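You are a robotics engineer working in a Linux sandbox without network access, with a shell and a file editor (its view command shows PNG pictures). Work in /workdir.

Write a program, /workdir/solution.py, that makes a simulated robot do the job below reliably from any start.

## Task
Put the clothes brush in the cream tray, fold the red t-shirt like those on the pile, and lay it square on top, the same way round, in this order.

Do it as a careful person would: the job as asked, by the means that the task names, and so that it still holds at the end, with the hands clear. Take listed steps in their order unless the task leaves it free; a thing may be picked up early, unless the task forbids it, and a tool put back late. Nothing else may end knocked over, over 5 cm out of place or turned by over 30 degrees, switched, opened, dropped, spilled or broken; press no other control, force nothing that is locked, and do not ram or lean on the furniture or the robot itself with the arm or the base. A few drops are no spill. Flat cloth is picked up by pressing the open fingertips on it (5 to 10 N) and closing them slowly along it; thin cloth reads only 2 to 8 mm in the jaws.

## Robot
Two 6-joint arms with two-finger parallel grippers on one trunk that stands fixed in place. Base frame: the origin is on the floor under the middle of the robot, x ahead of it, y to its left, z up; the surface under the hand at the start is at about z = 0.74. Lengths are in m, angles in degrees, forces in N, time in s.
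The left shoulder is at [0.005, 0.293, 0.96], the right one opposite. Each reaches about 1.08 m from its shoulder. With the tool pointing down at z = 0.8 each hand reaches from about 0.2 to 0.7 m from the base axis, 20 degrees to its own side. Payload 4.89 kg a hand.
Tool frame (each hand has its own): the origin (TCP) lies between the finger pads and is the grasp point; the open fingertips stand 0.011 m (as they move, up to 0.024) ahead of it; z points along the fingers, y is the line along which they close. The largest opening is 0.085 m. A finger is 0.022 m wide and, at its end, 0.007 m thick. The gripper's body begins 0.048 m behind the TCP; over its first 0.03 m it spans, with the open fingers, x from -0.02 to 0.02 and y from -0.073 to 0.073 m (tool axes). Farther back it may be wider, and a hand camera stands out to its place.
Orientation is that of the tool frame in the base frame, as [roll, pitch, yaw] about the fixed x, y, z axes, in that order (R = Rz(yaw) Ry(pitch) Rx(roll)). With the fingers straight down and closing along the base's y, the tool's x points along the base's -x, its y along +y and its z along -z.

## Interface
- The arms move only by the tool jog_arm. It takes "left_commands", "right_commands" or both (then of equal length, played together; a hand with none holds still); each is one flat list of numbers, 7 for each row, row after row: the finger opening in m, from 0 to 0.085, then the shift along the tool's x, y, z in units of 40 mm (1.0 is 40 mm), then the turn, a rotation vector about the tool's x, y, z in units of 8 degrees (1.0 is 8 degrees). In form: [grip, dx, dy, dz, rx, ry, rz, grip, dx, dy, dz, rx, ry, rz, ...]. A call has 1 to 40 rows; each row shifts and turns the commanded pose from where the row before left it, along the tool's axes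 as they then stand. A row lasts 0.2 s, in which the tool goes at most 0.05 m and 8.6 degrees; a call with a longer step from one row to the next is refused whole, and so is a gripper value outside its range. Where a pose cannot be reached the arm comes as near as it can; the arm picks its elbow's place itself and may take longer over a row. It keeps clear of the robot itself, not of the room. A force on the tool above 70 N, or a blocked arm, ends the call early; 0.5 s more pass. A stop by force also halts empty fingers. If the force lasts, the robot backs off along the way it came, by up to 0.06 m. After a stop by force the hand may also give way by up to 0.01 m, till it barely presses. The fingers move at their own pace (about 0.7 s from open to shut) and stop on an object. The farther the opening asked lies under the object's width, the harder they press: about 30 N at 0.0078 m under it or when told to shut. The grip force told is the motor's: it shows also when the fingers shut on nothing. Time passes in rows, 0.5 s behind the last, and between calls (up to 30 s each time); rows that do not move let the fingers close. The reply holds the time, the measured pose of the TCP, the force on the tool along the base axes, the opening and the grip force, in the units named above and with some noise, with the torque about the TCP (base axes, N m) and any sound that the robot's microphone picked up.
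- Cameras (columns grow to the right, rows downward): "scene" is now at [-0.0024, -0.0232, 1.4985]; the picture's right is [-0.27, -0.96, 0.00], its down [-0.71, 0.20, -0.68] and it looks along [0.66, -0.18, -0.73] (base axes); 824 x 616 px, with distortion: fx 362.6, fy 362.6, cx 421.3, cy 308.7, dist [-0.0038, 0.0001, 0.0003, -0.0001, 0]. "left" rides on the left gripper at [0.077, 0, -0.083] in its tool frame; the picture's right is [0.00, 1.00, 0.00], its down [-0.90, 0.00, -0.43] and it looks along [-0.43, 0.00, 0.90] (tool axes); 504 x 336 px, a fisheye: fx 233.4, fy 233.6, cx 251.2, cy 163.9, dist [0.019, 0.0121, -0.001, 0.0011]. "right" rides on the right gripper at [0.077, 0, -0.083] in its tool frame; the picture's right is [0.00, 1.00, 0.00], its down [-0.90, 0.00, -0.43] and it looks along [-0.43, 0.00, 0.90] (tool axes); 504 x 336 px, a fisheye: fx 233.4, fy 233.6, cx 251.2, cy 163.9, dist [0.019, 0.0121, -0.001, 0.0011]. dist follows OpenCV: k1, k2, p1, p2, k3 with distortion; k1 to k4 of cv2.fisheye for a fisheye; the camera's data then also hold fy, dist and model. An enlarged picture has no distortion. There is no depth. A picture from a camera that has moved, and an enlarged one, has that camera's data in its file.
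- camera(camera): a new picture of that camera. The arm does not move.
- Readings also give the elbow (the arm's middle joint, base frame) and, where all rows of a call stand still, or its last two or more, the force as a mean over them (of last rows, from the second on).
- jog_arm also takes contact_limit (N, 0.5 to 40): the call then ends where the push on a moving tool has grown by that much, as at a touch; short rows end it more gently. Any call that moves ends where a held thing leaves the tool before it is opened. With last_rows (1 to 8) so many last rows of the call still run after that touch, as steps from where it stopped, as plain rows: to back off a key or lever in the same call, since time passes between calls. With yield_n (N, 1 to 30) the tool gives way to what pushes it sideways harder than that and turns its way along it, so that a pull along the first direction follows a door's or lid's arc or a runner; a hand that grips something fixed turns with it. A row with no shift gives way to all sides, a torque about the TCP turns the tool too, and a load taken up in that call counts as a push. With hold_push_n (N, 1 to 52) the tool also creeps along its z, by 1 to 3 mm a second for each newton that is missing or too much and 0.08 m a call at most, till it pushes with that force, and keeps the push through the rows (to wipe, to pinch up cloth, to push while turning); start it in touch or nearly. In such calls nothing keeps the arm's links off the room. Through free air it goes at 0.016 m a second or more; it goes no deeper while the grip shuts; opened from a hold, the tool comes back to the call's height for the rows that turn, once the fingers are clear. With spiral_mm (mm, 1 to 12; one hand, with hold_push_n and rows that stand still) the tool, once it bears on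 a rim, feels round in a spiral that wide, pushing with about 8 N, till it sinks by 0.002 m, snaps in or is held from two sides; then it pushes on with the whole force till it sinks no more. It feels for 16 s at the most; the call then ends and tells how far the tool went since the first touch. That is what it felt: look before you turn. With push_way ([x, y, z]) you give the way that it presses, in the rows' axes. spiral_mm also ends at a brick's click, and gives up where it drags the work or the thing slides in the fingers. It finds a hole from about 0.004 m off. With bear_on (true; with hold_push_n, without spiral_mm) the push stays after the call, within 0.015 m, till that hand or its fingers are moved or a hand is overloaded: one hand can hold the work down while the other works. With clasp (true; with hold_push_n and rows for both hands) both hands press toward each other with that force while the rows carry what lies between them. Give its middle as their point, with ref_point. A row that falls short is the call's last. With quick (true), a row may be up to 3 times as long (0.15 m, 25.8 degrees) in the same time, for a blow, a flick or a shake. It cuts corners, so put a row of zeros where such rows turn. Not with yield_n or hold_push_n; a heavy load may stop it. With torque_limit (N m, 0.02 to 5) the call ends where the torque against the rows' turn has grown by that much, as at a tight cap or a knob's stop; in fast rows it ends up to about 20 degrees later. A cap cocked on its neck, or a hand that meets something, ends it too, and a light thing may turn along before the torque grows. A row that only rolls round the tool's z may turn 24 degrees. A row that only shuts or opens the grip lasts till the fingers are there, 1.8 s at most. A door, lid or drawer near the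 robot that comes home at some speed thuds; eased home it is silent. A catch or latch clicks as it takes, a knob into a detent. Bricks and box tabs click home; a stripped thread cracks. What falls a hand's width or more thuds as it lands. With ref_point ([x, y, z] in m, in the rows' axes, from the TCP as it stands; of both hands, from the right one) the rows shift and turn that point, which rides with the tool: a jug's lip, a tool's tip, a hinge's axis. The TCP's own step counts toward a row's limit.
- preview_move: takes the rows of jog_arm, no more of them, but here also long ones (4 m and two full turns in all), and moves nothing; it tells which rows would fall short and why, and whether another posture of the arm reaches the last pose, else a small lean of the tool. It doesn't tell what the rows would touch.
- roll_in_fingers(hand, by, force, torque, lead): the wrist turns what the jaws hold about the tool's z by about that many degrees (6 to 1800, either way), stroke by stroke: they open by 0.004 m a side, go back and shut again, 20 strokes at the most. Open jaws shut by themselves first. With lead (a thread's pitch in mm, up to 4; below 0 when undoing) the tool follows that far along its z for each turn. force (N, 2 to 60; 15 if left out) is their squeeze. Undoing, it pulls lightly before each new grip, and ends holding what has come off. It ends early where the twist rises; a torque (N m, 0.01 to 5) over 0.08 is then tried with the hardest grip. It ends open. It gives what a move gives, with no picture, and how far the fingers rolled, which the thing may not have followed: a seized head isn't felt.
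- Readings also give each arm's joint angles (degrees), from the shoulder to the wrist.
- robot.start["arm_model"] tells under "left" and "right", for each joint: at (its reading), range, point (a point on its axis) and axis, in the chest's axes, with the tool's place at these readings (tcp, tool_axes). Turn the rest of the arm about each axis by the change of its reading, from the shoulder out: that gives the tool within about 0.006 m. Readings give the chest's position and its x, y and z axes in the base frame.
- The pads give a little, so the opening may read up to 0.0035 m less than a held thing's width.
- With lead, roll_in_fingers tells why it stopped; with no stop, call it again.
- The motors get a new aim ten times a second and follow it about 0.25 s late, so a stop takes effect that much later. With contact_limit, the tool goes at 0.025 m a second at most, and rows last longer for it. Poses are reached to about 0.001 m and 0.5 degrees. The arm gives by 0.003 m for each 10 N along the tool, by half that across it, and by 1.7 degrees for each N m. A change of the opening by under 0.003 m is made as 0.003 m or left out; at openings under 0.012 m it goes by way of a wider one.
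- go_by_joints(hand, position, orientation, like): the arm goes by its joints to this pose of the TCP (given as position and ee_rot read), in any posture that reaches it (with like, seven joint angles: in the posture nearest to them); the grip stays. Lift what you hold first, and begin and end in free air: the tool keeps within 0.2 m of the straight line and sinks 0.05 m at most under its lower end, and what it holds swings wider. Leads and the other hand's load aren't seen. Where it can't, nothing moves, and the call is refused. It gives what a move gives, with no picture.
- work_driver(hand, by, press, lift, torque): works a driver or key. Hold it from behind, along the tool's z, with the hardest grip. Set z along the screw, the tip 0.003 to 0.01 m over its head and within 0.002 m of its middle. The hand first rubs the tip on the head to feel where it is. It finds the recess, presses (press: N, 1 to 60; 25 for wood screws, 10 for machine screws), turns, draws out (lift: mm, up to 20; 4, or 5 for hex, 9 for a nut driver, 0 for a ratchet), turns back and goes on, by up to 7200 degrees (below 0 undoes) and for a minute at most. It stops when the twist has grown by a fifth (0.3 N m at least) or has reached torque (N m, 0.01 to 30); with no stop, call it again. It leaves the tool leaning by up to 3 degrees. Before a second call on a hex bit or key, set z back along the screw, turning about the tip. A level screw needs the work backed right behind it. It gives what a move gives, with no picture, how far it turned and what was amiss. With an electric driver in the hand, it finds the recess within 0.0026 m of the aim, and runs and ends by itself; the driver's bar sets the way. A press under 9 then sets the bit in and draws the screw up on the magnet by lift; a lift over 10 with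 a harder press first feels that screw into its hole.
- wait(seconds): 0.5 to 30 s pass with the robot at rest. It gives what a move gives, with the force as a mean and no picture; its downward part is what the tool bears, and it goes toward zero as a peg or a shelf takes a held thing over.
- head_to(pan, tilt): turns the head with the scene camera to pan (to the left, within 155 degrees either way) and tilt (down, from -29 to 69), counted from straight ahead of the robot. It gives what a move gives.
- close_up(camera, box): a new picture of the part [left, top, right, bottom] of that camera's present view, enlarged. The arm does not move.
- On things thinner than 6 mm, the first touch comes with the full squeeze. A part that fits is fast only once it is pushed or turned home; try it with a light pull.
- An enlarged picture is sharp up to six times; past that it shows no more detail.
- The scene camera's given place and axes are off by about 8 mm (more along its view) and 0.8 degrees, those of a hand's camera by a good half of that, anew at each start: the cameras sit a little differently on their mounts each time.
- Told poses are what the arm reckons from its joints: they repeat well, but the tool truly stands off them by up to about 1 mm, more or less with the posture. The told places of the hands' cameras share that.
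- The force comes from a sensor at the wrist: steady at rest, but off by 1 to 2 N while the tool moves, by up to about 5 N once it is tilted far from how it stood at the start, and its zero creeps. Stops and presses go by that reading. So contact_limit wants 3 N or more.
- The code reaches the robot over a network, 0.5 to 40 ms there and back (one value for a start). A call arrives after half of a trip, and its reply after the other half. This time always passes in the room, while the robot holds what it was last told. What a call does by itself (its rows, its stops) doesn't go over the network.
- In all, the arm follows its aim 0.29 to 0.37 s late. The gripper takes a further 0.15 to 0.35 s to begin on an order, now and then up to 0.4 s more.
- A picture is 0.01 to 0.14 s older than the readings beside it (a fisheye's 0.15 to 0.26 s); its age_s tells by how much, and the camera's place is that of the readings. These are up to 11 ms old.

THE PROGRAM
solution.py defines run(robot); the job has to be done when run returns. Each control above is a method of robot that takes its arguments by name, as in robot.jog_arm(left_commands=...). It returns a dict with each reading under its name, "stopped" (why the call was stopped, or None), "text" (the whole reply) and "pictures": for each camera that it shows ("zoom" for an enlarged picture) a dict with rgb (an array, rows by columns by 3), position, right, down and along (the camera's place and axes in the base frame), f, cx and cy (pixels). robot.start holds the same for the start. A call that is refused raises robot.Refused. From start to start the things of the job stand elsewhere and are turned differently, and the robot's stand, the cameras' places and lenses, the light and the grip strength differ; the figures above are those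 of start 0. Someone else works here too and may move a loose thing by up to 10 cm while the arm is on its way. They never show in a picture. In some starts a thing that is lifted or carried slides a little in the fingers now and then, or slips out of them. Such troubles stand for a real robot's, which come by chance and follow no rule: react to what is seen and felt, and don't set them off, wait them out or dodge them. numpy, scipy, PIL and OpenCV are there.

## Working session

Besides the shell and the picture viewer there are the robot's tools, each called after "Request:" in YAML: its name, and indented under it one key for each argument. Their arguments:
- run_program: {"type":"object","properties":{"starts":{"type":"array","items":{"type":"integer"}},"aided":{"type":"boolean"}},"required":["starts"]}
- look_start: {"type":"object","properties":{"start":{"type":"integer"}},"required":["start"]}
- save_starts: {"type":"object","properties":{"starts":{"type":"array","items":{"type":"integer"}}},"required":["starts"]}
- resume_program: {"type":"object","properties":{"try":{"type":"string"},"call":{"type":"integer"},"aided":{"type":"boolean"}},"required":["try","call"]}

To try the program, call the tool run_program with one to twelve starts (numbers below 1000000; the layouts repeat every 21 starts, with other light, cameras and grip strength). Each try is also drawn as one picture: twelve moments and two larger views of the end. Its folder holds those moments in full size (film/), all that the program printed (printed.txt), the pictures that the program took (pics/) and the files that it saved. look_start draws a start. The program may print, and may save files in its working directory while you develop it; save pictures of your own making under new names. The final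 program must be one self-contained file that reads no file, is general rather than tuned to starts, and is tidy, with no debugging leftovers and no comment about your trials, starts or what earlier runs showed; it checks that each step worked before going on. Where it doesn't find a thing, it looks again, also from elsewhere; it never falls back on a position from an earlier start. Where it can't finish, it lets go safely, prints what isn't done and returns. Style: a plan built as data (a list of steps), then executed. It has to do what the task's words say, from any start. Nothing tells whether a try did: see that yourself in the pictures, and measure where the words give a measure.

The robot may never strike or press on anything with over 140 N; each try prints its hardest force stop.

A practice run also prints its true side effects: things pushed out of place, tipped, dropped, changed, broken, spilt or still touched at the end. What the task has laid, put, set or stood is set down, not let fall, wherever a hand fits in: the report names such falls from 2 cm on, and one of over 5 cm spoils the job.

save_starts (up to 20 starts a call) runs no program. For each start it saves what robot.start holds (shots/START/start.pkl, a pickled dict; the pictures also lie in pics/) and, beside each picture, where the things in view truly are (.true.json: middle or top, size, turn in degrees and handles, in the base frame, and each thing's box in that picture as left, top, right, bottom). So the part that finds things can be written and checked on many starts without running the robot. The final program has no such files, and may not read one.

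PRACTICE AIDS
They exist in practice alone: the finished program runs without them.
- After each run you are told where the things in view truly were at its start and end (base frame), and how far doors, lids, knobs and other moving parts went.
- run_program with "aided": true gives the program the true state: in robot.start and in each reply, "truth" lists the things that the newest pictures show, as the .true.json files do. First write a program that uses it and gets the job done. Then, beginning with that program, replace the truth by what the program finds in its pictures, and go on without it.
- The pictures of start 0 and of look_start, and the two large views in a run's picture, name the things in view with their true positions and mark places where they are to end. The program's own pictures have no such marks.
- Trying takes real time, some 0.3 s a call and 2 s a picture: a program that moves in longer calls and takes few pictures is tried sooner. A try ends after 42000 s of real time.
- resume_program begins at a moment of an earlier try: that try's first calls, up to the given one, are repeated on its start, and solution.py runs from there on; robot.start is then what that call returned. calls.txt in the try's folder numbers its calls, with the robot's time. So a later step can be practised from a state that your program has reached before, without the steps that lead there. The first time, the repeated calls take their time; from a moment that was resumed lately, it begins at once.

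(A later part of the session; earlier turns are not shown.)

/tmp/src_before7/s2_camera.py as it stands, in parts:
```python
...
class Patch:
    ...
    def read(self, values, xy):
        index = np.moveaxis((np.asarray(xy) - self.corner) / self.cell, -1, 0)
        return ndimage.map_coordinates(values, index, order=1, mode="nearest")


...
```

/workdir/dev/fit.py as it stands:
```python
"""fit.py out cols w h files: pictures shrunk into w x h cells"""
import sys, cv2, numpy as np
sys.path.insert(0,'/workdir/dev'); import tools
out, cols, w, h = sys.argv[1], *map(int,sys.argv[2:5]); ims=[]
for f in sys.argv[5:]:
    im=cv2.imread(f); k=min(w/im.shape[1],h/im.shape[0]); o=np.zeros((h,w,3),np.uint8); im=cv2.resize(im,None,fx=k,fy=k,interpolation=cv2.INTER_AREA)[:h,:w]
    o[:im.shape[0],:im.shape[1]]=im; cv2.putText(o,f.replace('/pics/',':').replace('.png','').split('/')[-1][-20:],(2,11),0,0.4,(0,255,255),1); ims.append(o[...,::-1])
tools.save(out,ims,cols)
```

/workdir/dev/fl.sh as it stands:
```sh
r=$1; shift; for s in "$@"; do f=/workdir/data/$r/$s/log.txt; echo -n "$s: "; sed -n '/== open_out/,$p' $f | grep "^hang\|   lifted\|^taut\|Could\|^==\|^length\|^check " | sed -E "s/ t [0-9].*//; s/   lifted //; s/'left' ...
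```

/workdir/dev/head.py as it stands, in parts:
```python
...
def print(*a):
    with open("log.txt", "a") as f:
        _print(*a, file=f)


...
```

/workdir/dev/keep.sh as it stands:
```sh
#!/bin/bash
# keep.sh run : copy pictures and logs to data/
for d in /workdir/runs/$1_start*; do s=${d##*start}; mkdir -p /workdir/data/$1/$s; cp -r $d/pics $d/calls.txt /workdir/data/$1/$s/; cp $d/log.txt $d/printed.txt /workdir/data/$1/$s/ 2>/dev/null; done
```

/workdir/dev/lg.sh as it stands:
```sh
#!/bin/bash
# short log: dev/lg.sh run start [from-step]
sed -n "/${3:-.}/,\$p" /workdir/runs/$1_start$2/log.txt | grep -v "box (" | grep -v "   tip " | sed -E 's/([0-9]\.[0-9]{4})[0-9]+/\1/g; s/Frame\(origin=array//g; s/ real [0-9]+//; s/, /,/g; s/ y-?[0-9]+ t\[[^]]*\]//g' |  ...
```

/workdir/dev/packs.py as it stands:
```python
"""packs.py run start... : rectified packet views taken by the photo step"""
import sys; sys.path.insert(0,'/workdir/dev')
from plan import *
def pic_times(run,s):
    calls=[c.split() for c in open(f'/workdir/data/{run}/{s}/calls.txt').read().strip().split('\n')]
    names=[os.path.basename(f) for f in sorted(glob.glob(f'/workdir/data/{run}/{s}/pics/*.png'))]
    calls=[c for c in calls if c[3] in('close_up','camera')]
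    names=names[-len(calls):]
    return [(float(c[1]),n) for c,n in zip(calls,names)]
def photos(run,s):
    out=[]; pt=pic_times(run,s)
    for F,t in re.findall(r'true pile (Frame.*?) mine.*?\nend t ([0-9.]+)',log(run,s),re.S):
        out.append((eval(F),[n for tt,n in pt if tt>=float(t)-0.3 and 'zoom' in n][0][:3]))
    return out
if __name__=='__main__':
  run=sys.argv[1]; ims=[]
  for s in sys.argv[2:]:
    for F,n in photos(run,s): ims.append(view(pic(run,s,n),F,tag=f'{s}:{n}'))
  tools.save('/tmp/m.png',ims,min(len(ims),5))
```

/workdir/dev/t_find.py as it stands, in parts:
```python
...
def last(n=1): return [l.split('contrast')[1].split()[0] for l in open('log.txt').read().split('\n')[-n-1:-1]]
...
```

Request:
run_program:
  starts: [84,85,87,88,90,91,93,95,96,98]
  aided: true

```text
start 84: the program ran to its end; ended at 591 s after 319 calls; force stops 0; side effects: none; picture: runs/037_start84/film.png
truly, at the start (base frame, m): clothes brush middle [0.693, -0.649, 0.794], turned -73.0 degrees; staff tray top [0.581, 0.167, 0.744], turned -88.0 degrees; red t-shirt middle [0.716, -0.3, 0.781], its own corners (two of the hem, then the upper outer ends) [[0.573, -0.295, 0.742], [0.711, -0.282, 0.741], [0.653, -0.398, 0.743], [0.628, -0.243, 0.741]], the middle of its top edge [0.853, -0.272, 0.749], 13% lying open; cream tray middle [0.581, 0.167, 0.751], turned -88.0 degrees
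truly, at the end (base frame, m): clothes brush middle [0.586, 0.168, 0.759], turned -87.0 degrees; staff tray top [0.581, 0.167, 0.744], turned -88.0 degrees; red t-shirt middle [0.722, -0.704, 0.79], its own corners (two of the hem, then the upper outer ends) [[0.849, -0.601, 0.781], [0.836, -0.705, 0.783], [0.776, -0.645, 0.78], [0.758, -0.677, 0.788]], the middle of its top edge [0.905, -0.647, 0.781], 30% lying open; cream tray middle [0.581, 0.167, 0.751], turned -88.0 degrees
SETBACK check_fold the shirt's print does not show on top

start 85: the program ran to its end; ended at 632 s after 361 calls; force stops 0; side effects: none; picture: runs/037_start85/film.png
truly, at the start (base frame, m): clothes brush middle [0.723, -0.331, 0.794], turned -80.0 degrees; staff tray top [0.69, 0.476, 0.744], turned -93.0 degrees; red t-shirt middle [0.809, 0.129, 0.781], its own corners (two of the hem, then the upper outer ends) [[0.68, 0.189, 0.742], [0.812, 0.147, 0.741], [0.714, 0.063, 0.743], [0.75, 0.215, 0.741]], the middle of its top edge [0.948, 0.102, 0.749], 13% lying open; folded red t-shirt middle [0.763, -0.399, 0.769], turned -91.0 degrees; folded red t-shirt middle [0.78, -0.406, 0.749], turned -94.0 degrees
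truly, at the end (base frame, m): clothes brush middle [0.697, 0.479, 0.759], turned -92.0 degrees; staff tray top [0.69, 0.476, 0.744], turned -93.0 degrees; red t-shirt middle [0.741, -0.396, 0.789], its own corners (two of the hem, then the upper outer ends) [[0.896, -0.305, 0.781], [0.85, -0.417, 0.79], [0.771, -0.332, 0.78], [0.818, -0.357, 0.782]], the middle of its top edge [0.931, -0.417, 0.781], 31% lying open; folded red t-shirt middle [0.763, -0.398, 0.769], turned -87.0 degrees; folded red t-shirt middle [0.778, -0.395, 0.749], turned -89.0 degrees
SETBACK open_out a sleeve lies under other cloth
SETBACK check_halved the halved shirt is askew, or not as long as those on the pile

start 87: the program ran to its end; ended at 614 s after 355 calls; force stops 0; side effects: none; picture: runs/037_start87/film.png
truly, at the start (base frame, m): clothes brush middle [0.614, -0.428, 0.794], turned -87.0 degrees; staff tray top [0.578, 0.265, 0.744], turned -92.0 degrees; red t-shirt middle [0.72, -0.159, 0.781], its own corners (two of the hem, then the upper outer ends) [[0.579, -0.14, 0.742], [0.717, -0.141, 0.741], [0.649, -0.25, 0.743], [0.638, -0.094, 0.741]], the middle of its top edge [0.86, -0.144, 0.749], 13% lying open; folded red t-shirt middle [0.646, -0.5, 0.769], turned -98.0 degrees; folded red t-shirt middle [0.661, -0.514, 0.749], turned -100.0 degrees; cream tray middle [0.578, 0.265, 0.751], turned -92.0 degrees
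truly, at the end (base frame, m): clothes brush middle [0.577, 0.268, 0.759], turned -91.0 degrees; staff tray top [0.578, 0.265, 0.744], turned -92.0 degrees; red t-shirt middle [0.592, 0.028, 0.779], its own corners (two of the hem, then the upper outer ends) [[0.701, 0.004, 0.745], [0.69, 0.076, 0.742], [0.529, 0.077, 0.803], [0.544, -0.035, 0.747]], the middle of its top edge [0.519, 0.081, 0.769], 12% lying open; cream tray middle [0.578, 0.265, 0.751], turned -92.0 degrees
SETBACK check_halved the halved shirt is askew, or not as long as those on the pile
SETBACK open_out a sleeve lies under other cloth
SETBACK open_out a sleeve lies under other cloth
SETBACK lay_flat the fingers do not get hold of the cloth

start 88: the program ran to its end; ended at 331 s after 183 calls; force stops 0; side effects: none; picture: runs/037_start88/film.png
truly, at the start (base frame, m): clothes brush middle [0.79, -0.489, 0.794], turned -80.0 degrees; staff tray top [0.624, 0.334, 0.744], turned -85.0 degrees; red t-shirt middle [0.784, -0.1, 0.781], its own corners (two of the hem, then the upper outer ends) [[0.641, -0.106, 0.742], [0.777, -0.082, 0.741], [0.73, -0.202, 0.743], [0.691, -0.05, 0.741]], the middle of its top edge [0.919, -0.06, 0.749], 13% lying open; cream tray middle [0.624, 0.334, 0.751], turned -85.0 degrees; folded red t-shirt middle [0.829, -0.557, 0.769], turned -91.0 degrees; folded red t-shirt middle [0.846, -0.569, 0.749], turned -94.0 degrees
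truly, at the end (base frame, m): clothes brush middle [0.622, 0.336, 0.759], turned -85.0 degrees; staff tray top [0.624, 0.334, 0.744], turned -85.0 degrees; red t-shirt middle [0.802, -0.545, 0.79], its own corners (two of the hem, then the upper outer ends) [[0.95, -0.481, 0.781], [0.925, -0.586, 0.782], [0.85, -0.501, 0.78], [0.868, -0.531, 0.783]], the middle of its top edge [0.988, -0.535, 0.781], 30% lying open; cream tray middle [0.624, 0.334, 0.751], turned -85.0 degrees

start 90: the program ran to its end; ended at 287 s after 170 calls; force stops 0; side effects: none; picture: runs/037_start90/film.png
truly, at the start (base frame, m): clothes brush middle [0.698, -0.329, 0.794], turned -87.0 degrees; staff tray top [0.748, 0.369, 0.744], turned -96.0 degrees; red t-shirt middle [0.818, 0.013, 0.781], its own corners (two of the hem, then the upper outer ends) [[0.721, 0.118, 0.742], [0.827, 0.029, 0.741], [0.705, -0.012, 0.743], [0.796, 0.116, 0.741]], the middle of its top edge [0.936, -0.064, 0.749], 13% lying open; cream tray middle [0.748, 0.369, 0.751], turned -96.0 degrees; folded red t-shirt middle [0.728, -0.401, 0.769], turned -98.0 degrees; folded red t-shirt middle [0.744, -0.414, 0.749], turned -101.0 degrees
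truly, at the end (base frame, m): clothes brush middle [0.755, 0.373, 0.759], turned -96.0 degrees; staff tray top [0.748, 0.369, 0.744], turned -96.0 degrees; red t-shirt middle [0.715, -0.394, 0.789], its own corners (two of the hem, then the upper outer ends) [[0.85, -0.338, 0.784], [0.831, -0.437, 0.781], [0.782, -0.358, 0.78], [0.78, -0.385, 0.784]], the middle of its top edge [0.909, -0.405, 0.781], 32% lying open; cream tray middle [0.748, 0.369, 0.751], turned -96.0 degrees; folded red t-shirt middle [0.727, -0.401, 0.769], turned -95.0 degrees

start 91: the program ran to its end; ended at 449 s after 239 calls; force stops 0; side effects: none; picture: runs/037_start91/film.png
truly, at the start (base frame, m): clothes brush middle [0.319, -0.737, 0.794], turned -124.0 degrees; staff tray top [0.831, -0.143, 0.744], turned -132.0 degrees; red t-shirt middle [0.698, -0.491, 0.781], its own corners (two of the hem, then the upper outer ends) [[0.639, -0.361, 0.742], [0.712, -0.479, 0.741], [0.583, -0.48, 0.743], [0.71, -0.387, 0.741]], the middle of its top edge [0.786, -0.601, 0.749], 13% lying open; folded red t-shirt middle [0.3, -0.812, 0.769], turned -135.0 degrees; folded red t-shirt middle [0.304, -0.833, 0.749], turned -138.0 degrees; cream tray middle [0.831, -0.143, 0.751], turned -132.0 degrees
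truly, at the end (base frame, m): clothes brush middle [0.842, -0.143, 0.759], turned -131.0 degrees; staff tray top [0.832, -0.142, 0.744], turned -132.0 degrees; red t-shirt middle [0.73, -0.47, 0.747], its own corners (two of the hem, then the upper outer ends) [[0.336, -0.523, 0.742], [0.603, -0.812, 0.748], [0.962, -0.571, 0.759], [0.681, -0.275, 0.775]], the middle of its top edge [0.903, -0.259, 0.751], 76% lying open; cream tray middle [0.832, -0.142, 0.751], turned -132.0 degrees
SETBACK open_out a move with the shirt was cut short (out of reach)
SETBACK lay_flat a move with the shirt was cut short (out of reach)
SETBACK lay_flat a move with the shirt was cut short (out of reach)
SETBACK lay_flat the shirt does not lie flat

start 93: the program ran to its end; ended at 298 s after 179 calls; force stops 0; side effects: none; picture: runs/037_start93/film.png
truly, at the start (base frame, m): clothes brush middle [0.743, -0.421, 0.794], turned -97.0 degrees; staff tray top [0.615, 0.416, 0.744], turned -89.0 degrees; red t-shirt middle [0.665, -0.023, 0.781], its own corners (two of the hem, then the upper outer ends) [[0.524, 0.0, 0.742], [0.663, -0.005, 0.741], [0.591, -0.112, 0.743], [0.585, 0.044, 0.741]], the middle of its top edge [0.805, -0.012, 0.749], 13% lying open; cream tray middle [0.615, 0.416, 0.751], turned -89.0 degrees
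truly, at the end (base frame, m): clothes brush middle [0.613, 0.421, 0.759], turned -89.0 degrees; staff tray top [0.615, 0.416, 0.744], turned -89.0 degrees; red t-shirt middle [0.738, -0.488, 0.791], its own corners (two of the hem, then the upper outer ends) [[0.893, -0.464, 0.781], [0.836, -0.549, 0.782], [0.803, -0.463, 0.781], [0.806, -0.476, 0.79]], the middle of its top edge [0.922, -0.546, 0.781], 31% lying open; cream tray middle [0.615, 0.416, 0.751], turned -89.0 degrees

start 95: the program ran to its end; ended at 337 s after 207 calls; force stops 0; side effects: none; picture: runs/037_start95/film.png
truly, at the start (base frame, m): clothes brush middle [0.849, -0.331, 0.794], turned -56.0 degrees; staff tray top [0.643, 0.474, 0.744], turned -84.0 degrees; red t-shirt middle [0.786, 0.006, 0.781], its own corners (two of the hem, then the upper outer ends) [[0.649, 0.046, 0.742], [0.786, 0.024, 0.741], [0.702, -0.074, 0.743], [0.714, 0.083, 0.741]], the middle of its top edge [0.926, 0.0, 0.749], 13% lying open; cream tray middle [0.643, 0.474, 0.751], turned -84.0 degrees
truly, at the end (base frame, m): clothes brush middle [0.647, 0.477, 0.759], turned -83.0 degrees; staff tray top [0.643, 0.474, 0.744], turned -84.0 degrees; red t-shirt middle [0.776, -0.106, 0.75], its own corners (two of the hem, then the upper outer ends) [[0.862, 0.095, 0.741], [0.872, -0.257, 0.742], [0.843, -0.258, 0.794], [0.801, 0.163, 0.742]], the middle of its top edge [0.967, -0.088, 0.742], 42% lying open; cream tray middle [0.643, 0.474, 0.751], turned -84.0 degrees
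SETBACK draw_pile_near the pile does not slide to its place
SETBACK draw_pile_near the pile does not slide to its place
SETBACK draw_pile_near the pile does not slide to its place

start 96: the program ran to its end; ended at 262 s after 155 calls; force stops 0; side effects: none; picture: runs/037_start96/film.png
truly, at the start (base frame, m): clothes brush middle [0.518, -0.048, 0.794], turned -60.0 degrees; staff tray top [0.47, 0.646, 0.744], turned -87.0 degrees; red t-shirt middle [0.643, 0.243, 0.781], its own corners (two of the hem, then the upper outer ends) [[0.508, 0.288, 0.742], [0.644, 0.261, 0.741], [0.556, 0.167, 0.743], [0.575, 0.323, 0.741]], the middle of its top edge [0.783, 0.232, 0.749], 13% lying open; folded red t-shirt middle [0.579, -0.097, 0.769], turned -70.0 degrees; cream tray middle [0.47, 0.646, 0.751], turned -87.0 degrees; folded red t-shirt middle [0.594, -0.099, 0.749], turned -73.0 degrees
truly, at the end (base frame, m): clothes brush middle [0.475, 0.651, 0.759], turned -87.0 degrees; staff tray top [0.47, 0.646, 0.744], turned -87.0 degrees; red t-shirt middle [0.552, -0.081, 0.79], its own corners (two of the hem, then the upper outer ends) [[0.67, 0.045, 0.781], [0.687, -0.077, 0.781], [0.587, -0.025, 0.78], [0.604, -0.049, 0.784]], the middle of its top edge [0.712, -0.014, 0.781], 29% lying open; folded red t-shirt middle [0.568, -0.086, 0.769], turned -69.0 degrees; folded red t-shirt middle [0.582, -0.086, 0.749], turned -70.0 degrees

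start 98: the program ran to its end; ended at 268 s after 160 calls; force stops 0; side effects: none; picture: runs/037_start98/film.png
truly, at the start (base frame, m): clothes brush middle [0.612, -0.324, 0.794], turned -93.0 degrees; staff tray top [0.454, 0.354, 0.744], turned -91.0 degrees; red t-shirt middle [0.578, 0.013, 0.781], its own corners (two of the hem, then the upper outer ends) [[0.444, 0.064, 0.742], [0.579, 0.031, 0.741], [0.488, -0.06, 0.743], [0.513, 0.095, 0.741]], the middle of its top edge [0.717, -0.004, 0.749], 13% lying open; folded red t-shirt middle [0.635, -0.398, 0.769], turned -104.0 degrees; folded red t-shirt middle [0.648, -0.406, 0.749], turned -106.0 degrees; cream tray middle [0.454, 0.354, 0.751], turned -91.0 degrees
truly, at the end (base frame, m): clothes brush middle [0.461, 0.357, 0.759], turned -90.0 degrees; staff tray top [0.454, 0.354, 0.744], turned -91.0 degrees; red t-shirt middle [0.614, -0.379, 0.789], its own corners (two of the hem, then the upper outer ends) [[0.764, -0.343, 0.781], [0.715, -0.426, 0.783], [0.683, -0.346, 0.78], [0.675, -0.384, 0.784]], the middle of its top edge [0.808, -0.418, 0.78], 32% lying open; folded red t-shirt middle [0.627, -0.39, 0.769], turned -100.0 degrees; folded red t-shirt middle [0.645, -0.395, 0.749], turned -102.0 degrees; cream tray middle [0.454, 0.354, 0.751], turned -91.0 degrees
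```

```bash
cd /workdir && sh dev/keep.sh 037; sh dev/fl.sh 037 84 85 87 88 90 91 93 95 96 98; for s in 84 85 87 88 90 91 93 95 96 98; do echo -n "$s loose: "; grep -c loose data/037/$s/log.txt; done; python3 dev/packs.py 037 84 85 88 90 93 96 98
```

```text
84: OO h.528 L4 h.700 R47 h.736 L47 w.732 LF L37, R31 w.499 FI L37, R4 w.466 CH length 0.370 CB DP FO L53, R4 w.280 PD TV CF FAIL MR OO R43 h.556 L4 h.728 R31 w.697 LF L37, R4 w.497 FI L37, R31 w.465 CH length 0.364 CB DP FO L71, R68 w.277 PD TV CF check [-0.019  0.007] turn -5.2 overh.00000 p.000067 PP 
     neck [.139,.16,.051] top .831 [[.139,.16],[-.183,.148],[-.243,-.142],[.143,-.145]]
     neck [.177,.022,.041] top .813 [[.16,.154],[-.179,.139],[-.176,-.134],[.161,-.138]]
85: OO h.496 L39 h.700 R51 h.636 L43 h.720 R47 w.674 FAIL OO R35 h.628 L39 h.656 R23 h.748 L35 w.744 LF L31, R39 w.432 FI L35, R35 w.472 CH length 0.356 FAIL OO R62 h.636 L47 h.736 R39 w.749 LF L35, R43 w.522 FI L35, R35 w.476 CH length 0.365 CB DP FO L47, R59 w.283 PD TV CF check [-0.031 -0.008] turn -7.1 overh.00000 p.000000 PP 
     neck [.167,-.027,.041] top .809 [[.147,.156],[-.176,.142],[-.19,-.147],[.151,-.143]]
87: OO h.528 L36 h.640 R72 h.640 L36 h.692 R36 w.689 LF L6, R39 w.497 FI L36, R39 w.476 CH length 0.349 FAIL OO R39 h.616 L45 h.732 R36 w.705 FAIL OO R36 h.736 L36 h.732 R75 h.724 L45 w.696 FAIL OO R39 h.612 L51 h.592 R51 h.664 L39 h.720 R36 w.704 LF L36, R0.0 R0.0 R0.0 FAIL PP 
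88: OO h.524 L45 h.708 R57 h.740 L48 w.730 LF L36, R36 w.496 FI L36, R36 w.470 CH length 0.357 CB DP FO L63, R72 w.283 PD TV CF check [-0.026  0.011] turn -4.6 overh.00000 p.000013 PP 
     neck [.171,.013,.041] top .814 [[-.179,.135],[-.181,-.132],[.149,-.141],[.155,.157]]
90: OO h.488 L4 h.744 R24 w.749 LF L36, R36 w.511 FI L36, R4 w.467 CH length 0.366 CB DP FO L68, R48 w.271 PD TV CF check [-0.021  0.007] turn -0.0 overh.00000 p.000000 PP 
     neck [.181,.01,.041] top .81 [[.161,.155],[-.178,.146],[-.182,-.138],[.162,-.145]]
91: OO h.496 L38 h.776 R32 FAIL OO h.808 R38 h.780 L38 w.778 LF L38, R35 w.466 FAIL OO h.796 R26 h.760 L38 w.762 LF L51, R35 w.459 FAIL OO h.700 R16 h.780 L38 w.767 LF L67, R38 w.362 FAIL PP 
93: OO h.496 L4 h.756 R25 w.785 LF L35, R4 w.524 FI L35, R32 w.462 CH length 0.360 CB DP FO L55, R73 w.282 PD TV CF check [-0.023  0.003] turn -15.1 overh.00000 p.000078 PP 
     neck [.171,-.001,.041] top .818 [[-.178,.145],[-.184,-.134],[.152,-.147],[.156,.144]]
95: OO h.484 L36 h.752 R59 w.733 LF L45, R36 w.516 FI L39, R36 w.477 CH length 0.371 CB DP FAIL DP FAIL DP FAIL PP 
96: OO h.488 L4 h.760 R36 w.751 LF L32, R36 w.485 FI L36, R32 w.472 CH length 0.358 CB DP FO L65, R52 w.261 PD TV CF check [-0.028  0.006] turn 2.3 overh.00000 p.000000 PP 
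     neck [.16,.016,.041] top .812 [[.15,.162],[-.165,.148],[-.177,-.137],[.148,-.137]]
98: OO h.496 L4 h.760 R36 w.763 LF L32, R36 w.497 FI L36, R36 w.472 CH length 0.367 CB DP FO L67, R61 w.277 PD TV CF check [-0.02   0.004] turn -1.2 overh.00000 p.000000 PP 
     neck [.183,.004,.04] top .812 [[-.168,.152],[-.188,-.135],[.161,-.139],[.168,.149]]
84 loose: 3
85 loose: 11
87 loose: 14
88 loose: 3
90 loose: 3
91 loose: 3
93 loose: 3
95 loose: 2
96 loose: 1
98 loose: 1
```

View /tmp/m.png

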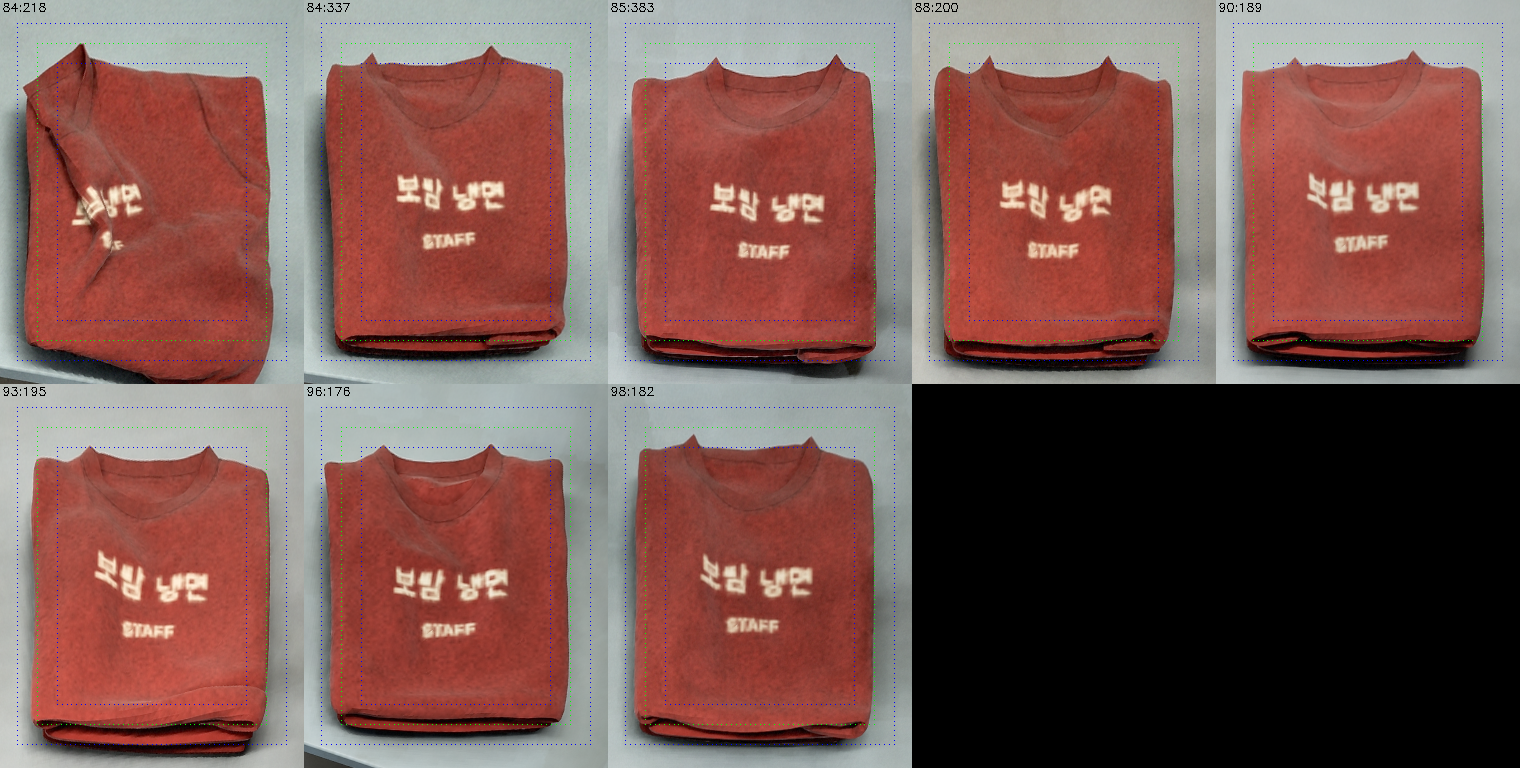

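```bash
cd /workdir && W=220 sh dev/lg.sh 037 95 "== make_room" | grep -v "^     truth\|^hang\|^rough\|^pinch\|lifted\|^   fit\|squared\|^diag\|^sleeve\|^flat\|^half" | head -90
```

```text
== make_room 62.8
   box [0.377 0.291] contrast 0.76 ([ 0.901,-0.378]),yaw=21.0)
   print 1077 [ 0.876 -0.382] [0.024 0.039] 26.5
   box [0.377 0.291] contrast 0.77 ([ 0.902,-0.378]),yaw=21.0)
   print 1060 [ 0.876 -0.383] [0.023 0.039] 26.2
PILES []
push right -0.076 -0.023 0.0 30.0 cost 3
   box [0.377 0.291] contrast 0.72 ([ 0.91 ,-0.447]),yaw=21.0)
   print 1084 [ 0.886 -0.455] [0.023 0.039] 26.8
PILES []
== open_out 74.9
grab 0.11 area 0.055 0.0048 83.3
   site 10 ([ 0.668,-0.062]),yaw=-53.5)
   site 5 ([0.651,0.087]),yaw=66.5)
   site 113 ([0.573,0.108]),yaw=0)
taut 0.733 T 1.5 135.5
== lay_flat 145.3
   site 84 ([0.528,0.103]),yaw=0)
   loose ['right'] True [(0.0048,7.4)]
   shifted 0
taut 0.516 T 2.3 163.8
print 9 [[0.4066,0.4082,0.4095],[0.0050,0.0192,0.0290]]
== fold_in_half 175.2
   site 90 ([ 0.54 ,-0.001]),yaw=3.25)
   loose ['left'] True [(0.0073,4.3)]
taut 0.477 T 3.7 192.1
== check_halved 199.8
print 613 [[0.1055,0.1611,0.1824],[-0.0630,0.0041,0.0743]]
length 0.371 [ 0.003  0.003  0.003  0.002 -0.002 -0.005 -0.004 -0.004  0.     0.003
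  0.     0.    -0.001]
halved t 203.2 | l [0.572,0.329,1.02] F[0.3,-0.1,0.1] o0.03 g0.0 | r [0.573,-0.329,1.02] F[0.4,0.7,0.1] o0.0305 g0.0
== check_brush 203.2
   box [0.134 0.046] contrast 0.79 ([0.648,0.478]),yaw=7.5)
== draw_pile_near 204.8
   box [0.377 0.291] contrast 0.72 ([ 0.91 ,-0.447]),yaw=21.0)
   print 1070 [ 0.886 -0.455] [0.023 0.04 ] 26.2
PILES []
push right 0.311 -0.006 12.0 0.0 cost 103
   box [0.377 0.291] contrast 0.61 ([ 0.799,-0.149]),yaw=16.0)
   print 1202 [ 0.768 -0.146] [0.025 0.039] 19.4
PILES [(0.026,-0.01,-5),(0.002,-0.004,-1)]
push left -0.018 -0.018 0.0 30.0 cost 3
STOPPED 224.2 stopped in row 5 (left hand): the held thing left the tool; the commanded pose is now the measured one ['stopped in row 5 (left hand): the held thing left the tool; the commanded pose is now the measured on
   box [0.377 0.291] contrast 0.66 ([ 0.804,-0.187]),yaw=20.0)
   print 1229 [ 0.774 -0.185] [0.025 0.039] 22.4
PILES [(0.027,-0.008,-5),(0.003,-0.005,-1)]
push right 0.020 -0.012 0.0 25.0 cost 27
   box [0.377 0.291] contrast 0.62 ([ 0.778,-0.154]),yaw=22.0)
   print 1240 [ 0.747 -0.152] [0.025 0.038] 24.1
PILES [(0.025,-0.008,-4),(0.003,-0.004,-1)]
push left -0.021 0.002 0.0 30.0 cost 2
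STOPPED 241.6 stopped in row 4 (left hand): the held thing left the tool; the commanded pose is now the measured one ['stopped in row 4 (left hand): the held thing left the tool; the commanded pose is now the measured on
Could not bring the pile within reach of both hands: the pile does not slide to its place.
failed t 241.6 | l [0.71,0.0,0.884] F[0.3,1.0,0.4] o0.07 g0.0 | r [0.82,-0.42,1.02] F[0.2,0.2,0.2] o0.0703 g0.0
== draw_pile_near 245.4
   box [0.377 0.291] contrast 0.66 ([ 0.802,-0.194]),yaw=22.0)
   print 1212 [ 0.772 -0.192] [0.025 0.039] 24.7
PILES [(0.025,-0.01,-4),(0.002,-0.005,-1)]
push right 0.025 -0.006 0.0 15.0 cost 26
   box [0.377 0.291] contrast 0.63 ([ 0.771,-0.157]),yaw=23.0)
   print 1241 [ 0.74  -0.154] [0.025 0.038] 25.9
PILES [(0.024,-0.01,-4),(0.002,-0.005,-1)]
push left -0.023 0.008 0.0 30.0 cost 2
   box [0.377 0.291] contrast 0.66 ([ 0.804,-0.197]),yaw=23.5)
   print 1203 [ 0.772 -0.194] [0.025 0.039] 25.8
PILES [(0.024,-0.012,-4),(0.002,-0.005,-1)]
push right 0.026 -0.006 0.0 10.0 cost 25
   box [0.377 0.291] contrast 0.63 ([ 0.772,-0.159]),yaw=24.5)
   print 1244 [ 0.741 -0.156] [0.025 0.038] 27.3
PILES [(0.023,-0.011,-4),(0.002,-0.004,-2)]
push left -0.022 0.008 0.0 30.0 cost 2
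Could not bring the pile within reach of both hands: the pile does not slide to its place.
failed t 278.9 | l [0.674,-0.017,0.938] F[0.2,0.5,0.5] o0.07 g0.0 | r [0.82,-0.42,1.02] F[-0.1,0.5,0.3] o0.0703 g0.2
== draw_pile_near 282.8
   box [0.377 0.291] contrast 0.66 ([ 0.805,-0.196]),yaw=24.5)
   print 1206 [ 0.773 -0.193] [0.025 0.04 ] 26.8
PILES [(0.023,-0.012,-4),(0.002,-0.006,-1)]
push right 0.025 -0.006 0.0 10.0 cost 32
   box [0.377 0.291] contrast 0.61 ([ 0.772,-0.159]),yaw=26.0)
   print 1248 [ 0.741 -0.159] [0.025 0.038] 28.8
PILES [(0.021,-0.012,-4),(0.001,-0.004,-1)]
push left -0.020 0.008 0.0 30.0 cost 2
   box [0.377 0.291] contrast 0.66 ([ 0.808,-0.198]),yaw=26.5)
   print 1189 [ 0.776 -0.195] [0.025 0.039] 28.7
PILES [(0.021,-0.014,-4),(0.002,-0.006,-1)]
push right 0.027 -0.008 0.0 5.0 cost 40
   box [0.377 0.291] contrast 0.62 ([ 0.772,-0.161]),yaw=27.0)
   print 1252 [ 0.741 -0.161] [0.025 0.038] 30.2
PILES [(0.02,-0.013,-3),(0.001,-0.004,0)]
push left -0.020 0.009 0.0 30.0 cost 2
```

View /workdir/runs/037_start95/film.png

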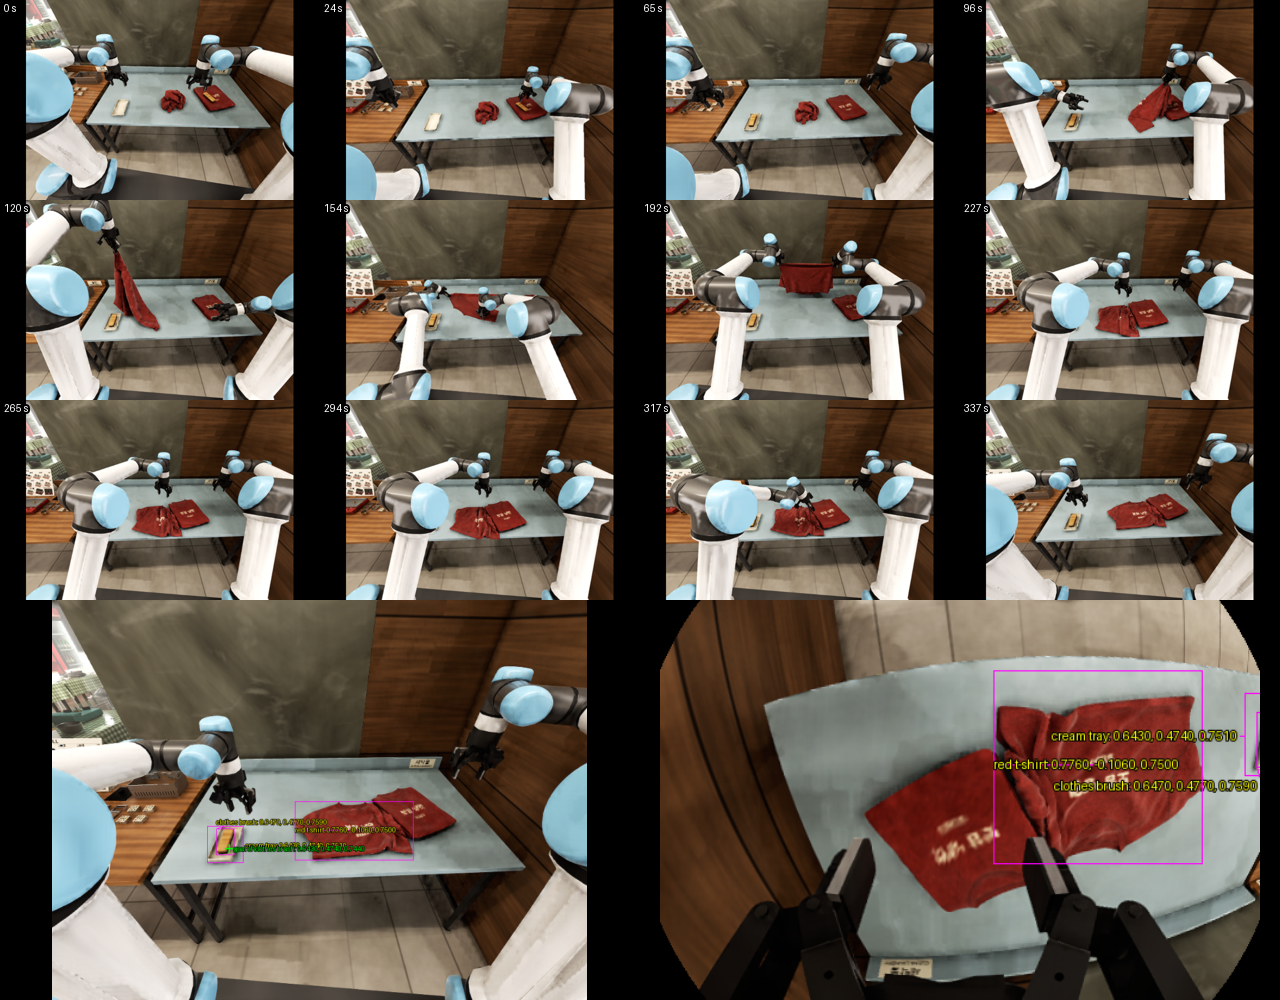

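```bash
cd /workdir && cat > /tmp/ov.py <<'E'
import re,glob,numpy as np
for f in sorted(glob.glob('/workdir/data/037/*/log.txt')):
    L=open(f).read().split('\n'); last=None; pend=None; out=[]; step=''
    for l in L:
        if l.startswith('=='): step=l[3:5]
        m=re.match(r'   print \d+ \[\s*(\S+)\s+(\S+)\s*\] \[.*\] (\S+)',l)
        if m: last=np.array([float(m[1]),float(m[2])]),float(m[3])
        if l.startswith('PILES') and pend:
            a=np.radians(pend[0][1]-2.7); d=last[0]-pend[0][0]
            mv=d@[-np.sin(a),np.cos(a)]; dr=d@[np.cos(a),np.sin(a)]
            out.append('%s %s%+.3f ov%+.3f dr%+.3f t%+.0f l%s'%(pend[5],pend[1][0],pend[2],(mv-pend[2])*np.sign(pend[2]),dr-np.clip(pend[3],-.3*abs(pend[2]),.3*abs(pend[2])),last[1]-pend[0][1],pend[4])); pend=None
        m=re.match(r'push (\w+) (\S+) (\S+) (\S+) (\S+)',l)
        if m: pend=(last,m[1],float(m[2]),float(m[3]),m[5][:-2],step)
    if '/95/' in f: out=out[:3]
    print(f.split('/')[-2],' | '.join(out))
    print('    ',[l[6:] for l in L if l.startswith('PILES') and len(l)>10][::3][:5])
E
python3 /tmp/ov.py | sed 's/0\././g'
```

```text
84 dr r+.400 ov+.014 dr-.013 t+2 l5 | dr l-.016 ov+.031 dr+.003 t-1 l30 | dr r+.032 ov+.006 dr-.006 t+2 l30 | ma r-.399 ov-.399 dr-.035 t+0 l30 | dr r+.393 ov+.009 dr-.001 t+1 l0 | pu r-.411 ov-.002 dr+.032 t+10 l30
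     ['[(.015, .004, -2), (-.002, -.002, -1)]', '[(.027, .013, 0), (.011, .006, 2)]']
85 dr r+.090 ov+.014 dr-.005 t+3 l15 | dr r-.016 ov+.017 dr+.009 t+0 l30 | dr r+.017 ov+.007 dr-.010 t+2 l30 | pu l-.101 ov-.005 dr+.011 t+0 l30
     ['[(.018, -.008, -1), (.001, -.002, 2)]', '[(.014, -.007, -2), (-.002, -.004, 1)]', '[(.017, -.001, -2), (.002, -.003, 0)]']
87 ma r-.176 ov+.000 dr-.002 t+0 l30 | pu r+.176 ov+.010 dr-.008 t+2 l20
     []
88 dr r+.260 ov+.010 dr-.003 t+4 l5 | pu r-.276 ov-.004 dr+.010 t+4 l30
     ['[(.019, -.01, -3), (.002, -.003, -1)]']
90 ma r-.149 ov+.003 dr+.002 t-0 l30 | dr r+.201 ov+.009 dr-.005 t+3 l10 | pu l-.062 ov+.002 dr-.001 t+2 l30
     ['[(.019, -.002, -3), (-.0, -.002, 0)]']
91 ma r-.071 ov+.000 dr+.000 t-0 l30 | pu r+.072 ov+.011 dr-.006 t+2 l20
     []
93 dr r+.119 ov+.010 dr-.006 t+3 l10 | pu r-.133 ov-.008 dr+.032 t-0 l30
     ['[(.015, .0, -2), (.002, .0, 1)]']
95 ma r-.076 ov-.006 dr+.003 t+1 l30 | dr r+.311 ov+.019 dr+.021 t-7 l0 | dr l-.018 ov+.021 dr-.000 t+3 l30
     ['[(.026, -.01, -5), (.002, -.004, -1)]', '[(.025, -.01, -4), (.002, -.005, -1)]', '[(.023, -.011, -4), (.002, -.004, -2)]', '[(.021, -.014, -4), (.002, -.006, -1)]']
96 ma l-.206 ov-.002 dr+.001 t+0 l30 | dr r+.204 ov+.012 dr-.006 t+2 l0
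     ['[(.012, -.01, -3), (-.001, -.003, 0)]', '[(.011, -.008, -1), (-.002, -.002, 0)]']
98 ma r-.198 ov+.002 dr+.002 t+0 l30 | dr r+.200 ov+.007 dr-.007 t+1 l20
     ['[(.019, -.004, 0), (.001, -.002, 2)]']
```

```bash
cd /workdir && cat dev/at.py | head -30; grep -n "^length\|   fit \|^sleeves" data/037/85/log.txt data/037/87/log.txt | cut -c1-200; grep -A1 "^length" data/037/85/log.txt | head -2; grep -B12 "fingers do not" data/037/87/log.txt | cut -c1-200; python3 dev/at.py 037 3 500 380 85:diag.laid:0 85:halved:0 87:diag.laid:1 87:diag.laid:2 87:diag.laid:3 87:halved:0
```

```text
"""at.py run cols w h start:tag[:nth] ... : montage of the zoom picture taken at the time of the log line that begins with tag"""
import sys; sys.path.insert(0,'/workdir/dev')
from packs import *
import subprocess
run=sys.argv[1]; files=[]
for a in sys.argv[5:]:
    s,tag,*n=a.split(':')
    ts=[float(t) for t in re.findall(r'^'+tag+r'.*? t ([0-9.]+)',log(run,s),re.M)]
    for t in ([ts[int(n[0])]] if n else ts):
        c=[(abs(tt-t),-k,nm) for k,(tt,nm) in enumerate(pic_times(run,s)) if 'zoom' in nm and tt>=t-0.5]
        files.append(f'/workdir/data/{run}/{s}/pics/'+min(c)[2])
print(*[f.split('/')[4]+':'+f.split('/')[-1][:3] for f in files])
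subprocess.run(['python3','/workdir/dev/fit.py','/tmp/m.png',*sys.argv[2:5],*files])
data/037/85/log.txt:79:   fit 0.047 shift -0.141 [ 0.594 -0.243] [0.115 0.227] [[-0.35272682433880637, -0.008635368768005448], [0.0045311117899357965, 0.3362487430394603]] seen [0.079 0.121 0.2   0.27
data/037/85/log.txt:114:   fit 0.021 shift -0.067 [ 0.617 -0.207] [0.021 0.218] [[-0.35947437958204526, 0.0821993763403778], [0.04730271033558078, 0.3729631517408901]] seen [0.028 0.139 0.22  0.292 0.
data/037/85/log.txt:115:sleeves {'left': (array([1.064, 0.429]), -112.18134740149944), 'right': (array([0.757, 0.142]), -19.56722516977662)}
data/037/85/log.txt:140:length 0.356 [ 0.004  0.    -0.004 -0.016 -0.012 -0.009 -0.001  0.007  0.025 -0.003
data/037/85/log.txt:169:   fit 0.029 shift -0.078 [0.068 0.228] [ 0.538 -0.334] [[0.41813769183428506, 0.0451937444976525], [0.09723459838659873, -0.3401269442843579]] seen [0.028 0.221 0.282 0.319 0.
data/037/85/log.txt:170:sleeves {'left': (array([0.707, 0.104]), 10.496875117987294), 'right': (array([ 1.042, -0.281]), 24.54387520581963)}
data/037/85/log.txt:196:length 0.365 [ 0.013  0.011  0.014 -0.006 -0.002 -0.003 -0.001  0.     0.006 -0.016
data/037/87/log.txt:70:   fit 0.040 shift -0.070 [0.523 0.337] [ 0.523 -0.337] [[0.07163831102785079, 0.2511754558178359], [0.07163831102785079, -0.25117545581783585]] seen [0.052 0.38  0.441 0.456 0.
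data/037/87/log.txt:71:sleeves {'left': (array([0.989, 0.146]), 3.028905846486213), 'right': (array([ 1.027, -0.351]), 173.53252978249472)}
data/037/87/log.txt:95:length 0.349 [ 0.001 -0.002 -0.003 -0.013  0.014  0.002  0.    -0.005 -0.006 -0.015
data/037/87/log.txt:123:   fit 0.032 shift -0.116 [0.55  0.316] [ 0.184 -0.224] [[0.07430098942381777, 0.31594381043282577], [0.3549107209197636, -0.12394036158258677]] seen [0.071 0.26  0.261 0.261 0
data/037/87/log.txt:157:   fit 0.037 shift -0.124 [ 0.594 -0.243] [0.115 0.227] [[-0.35272682433880637, -0.008917039217050164], [0.0045311117899357965, 0.3472165820498286]] seen [0.08  0.171 0.216 0.2
data/037/87/log.txt:195:   fit 0.027 shift -0.080 [0.045 0.229] [ 0.583 -0.261] [[0.3859772401346832, -0.027522563634552646], [0.016085108614997408, -0.34741714980659494]] seen [0.175 0.225 0.277 0.29
data/037/87/log.txt:196:sleeves {'left': (array([ 0.709, -0.124]), 28.88486681813454), 'right': (array([ 1.064, -0.439]), 151.87136092985168)}
length 0.356 [ 0.004  0.    -0.004 -0.016 -0.012 -0.009 -0.001  0.007  0.025 -0.003
  0.007  0.009  0.005]
   loose ['right'] True [(0.0012, 0.6)]
pinch {'left': (29, 0, 'z -0.0006', 7.2, 0.0036, 31.7), 'right': (-28, 40, 'z -0.0022', 5.4, 0.0, 25.5)} 557.2
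   lifted {'left': (0.0036, 31.7), 'right': (0.0, 25.7)}
   loose ['right'] True [(0.0021, 1.3)]
   loose ['right'] True [(0.0012, 0.8)]
   loose ['right'] True [(0.0, 0.7)]
pinch {'right': (-28, 40, 'z -0.0035', 6.2, 0.0, 0.7)} 569.9
   lifted {'right': (0.0, 0.0)}
   loose ['right'] True [(0.0009, 0.5)]
   loose ['right'] True [(0.0, 7.8)]
pinch {'right': (-28, 40, 'z -0.0033', 5.8, 0.0, 18.2)} 583.2
   lifted {'right': (0.0, 18.6)}
Could not lay the shirt flat: the fingers do not get hold of the cloth.
85:161 85:258 87:211 87:274 87:347 87:165
```

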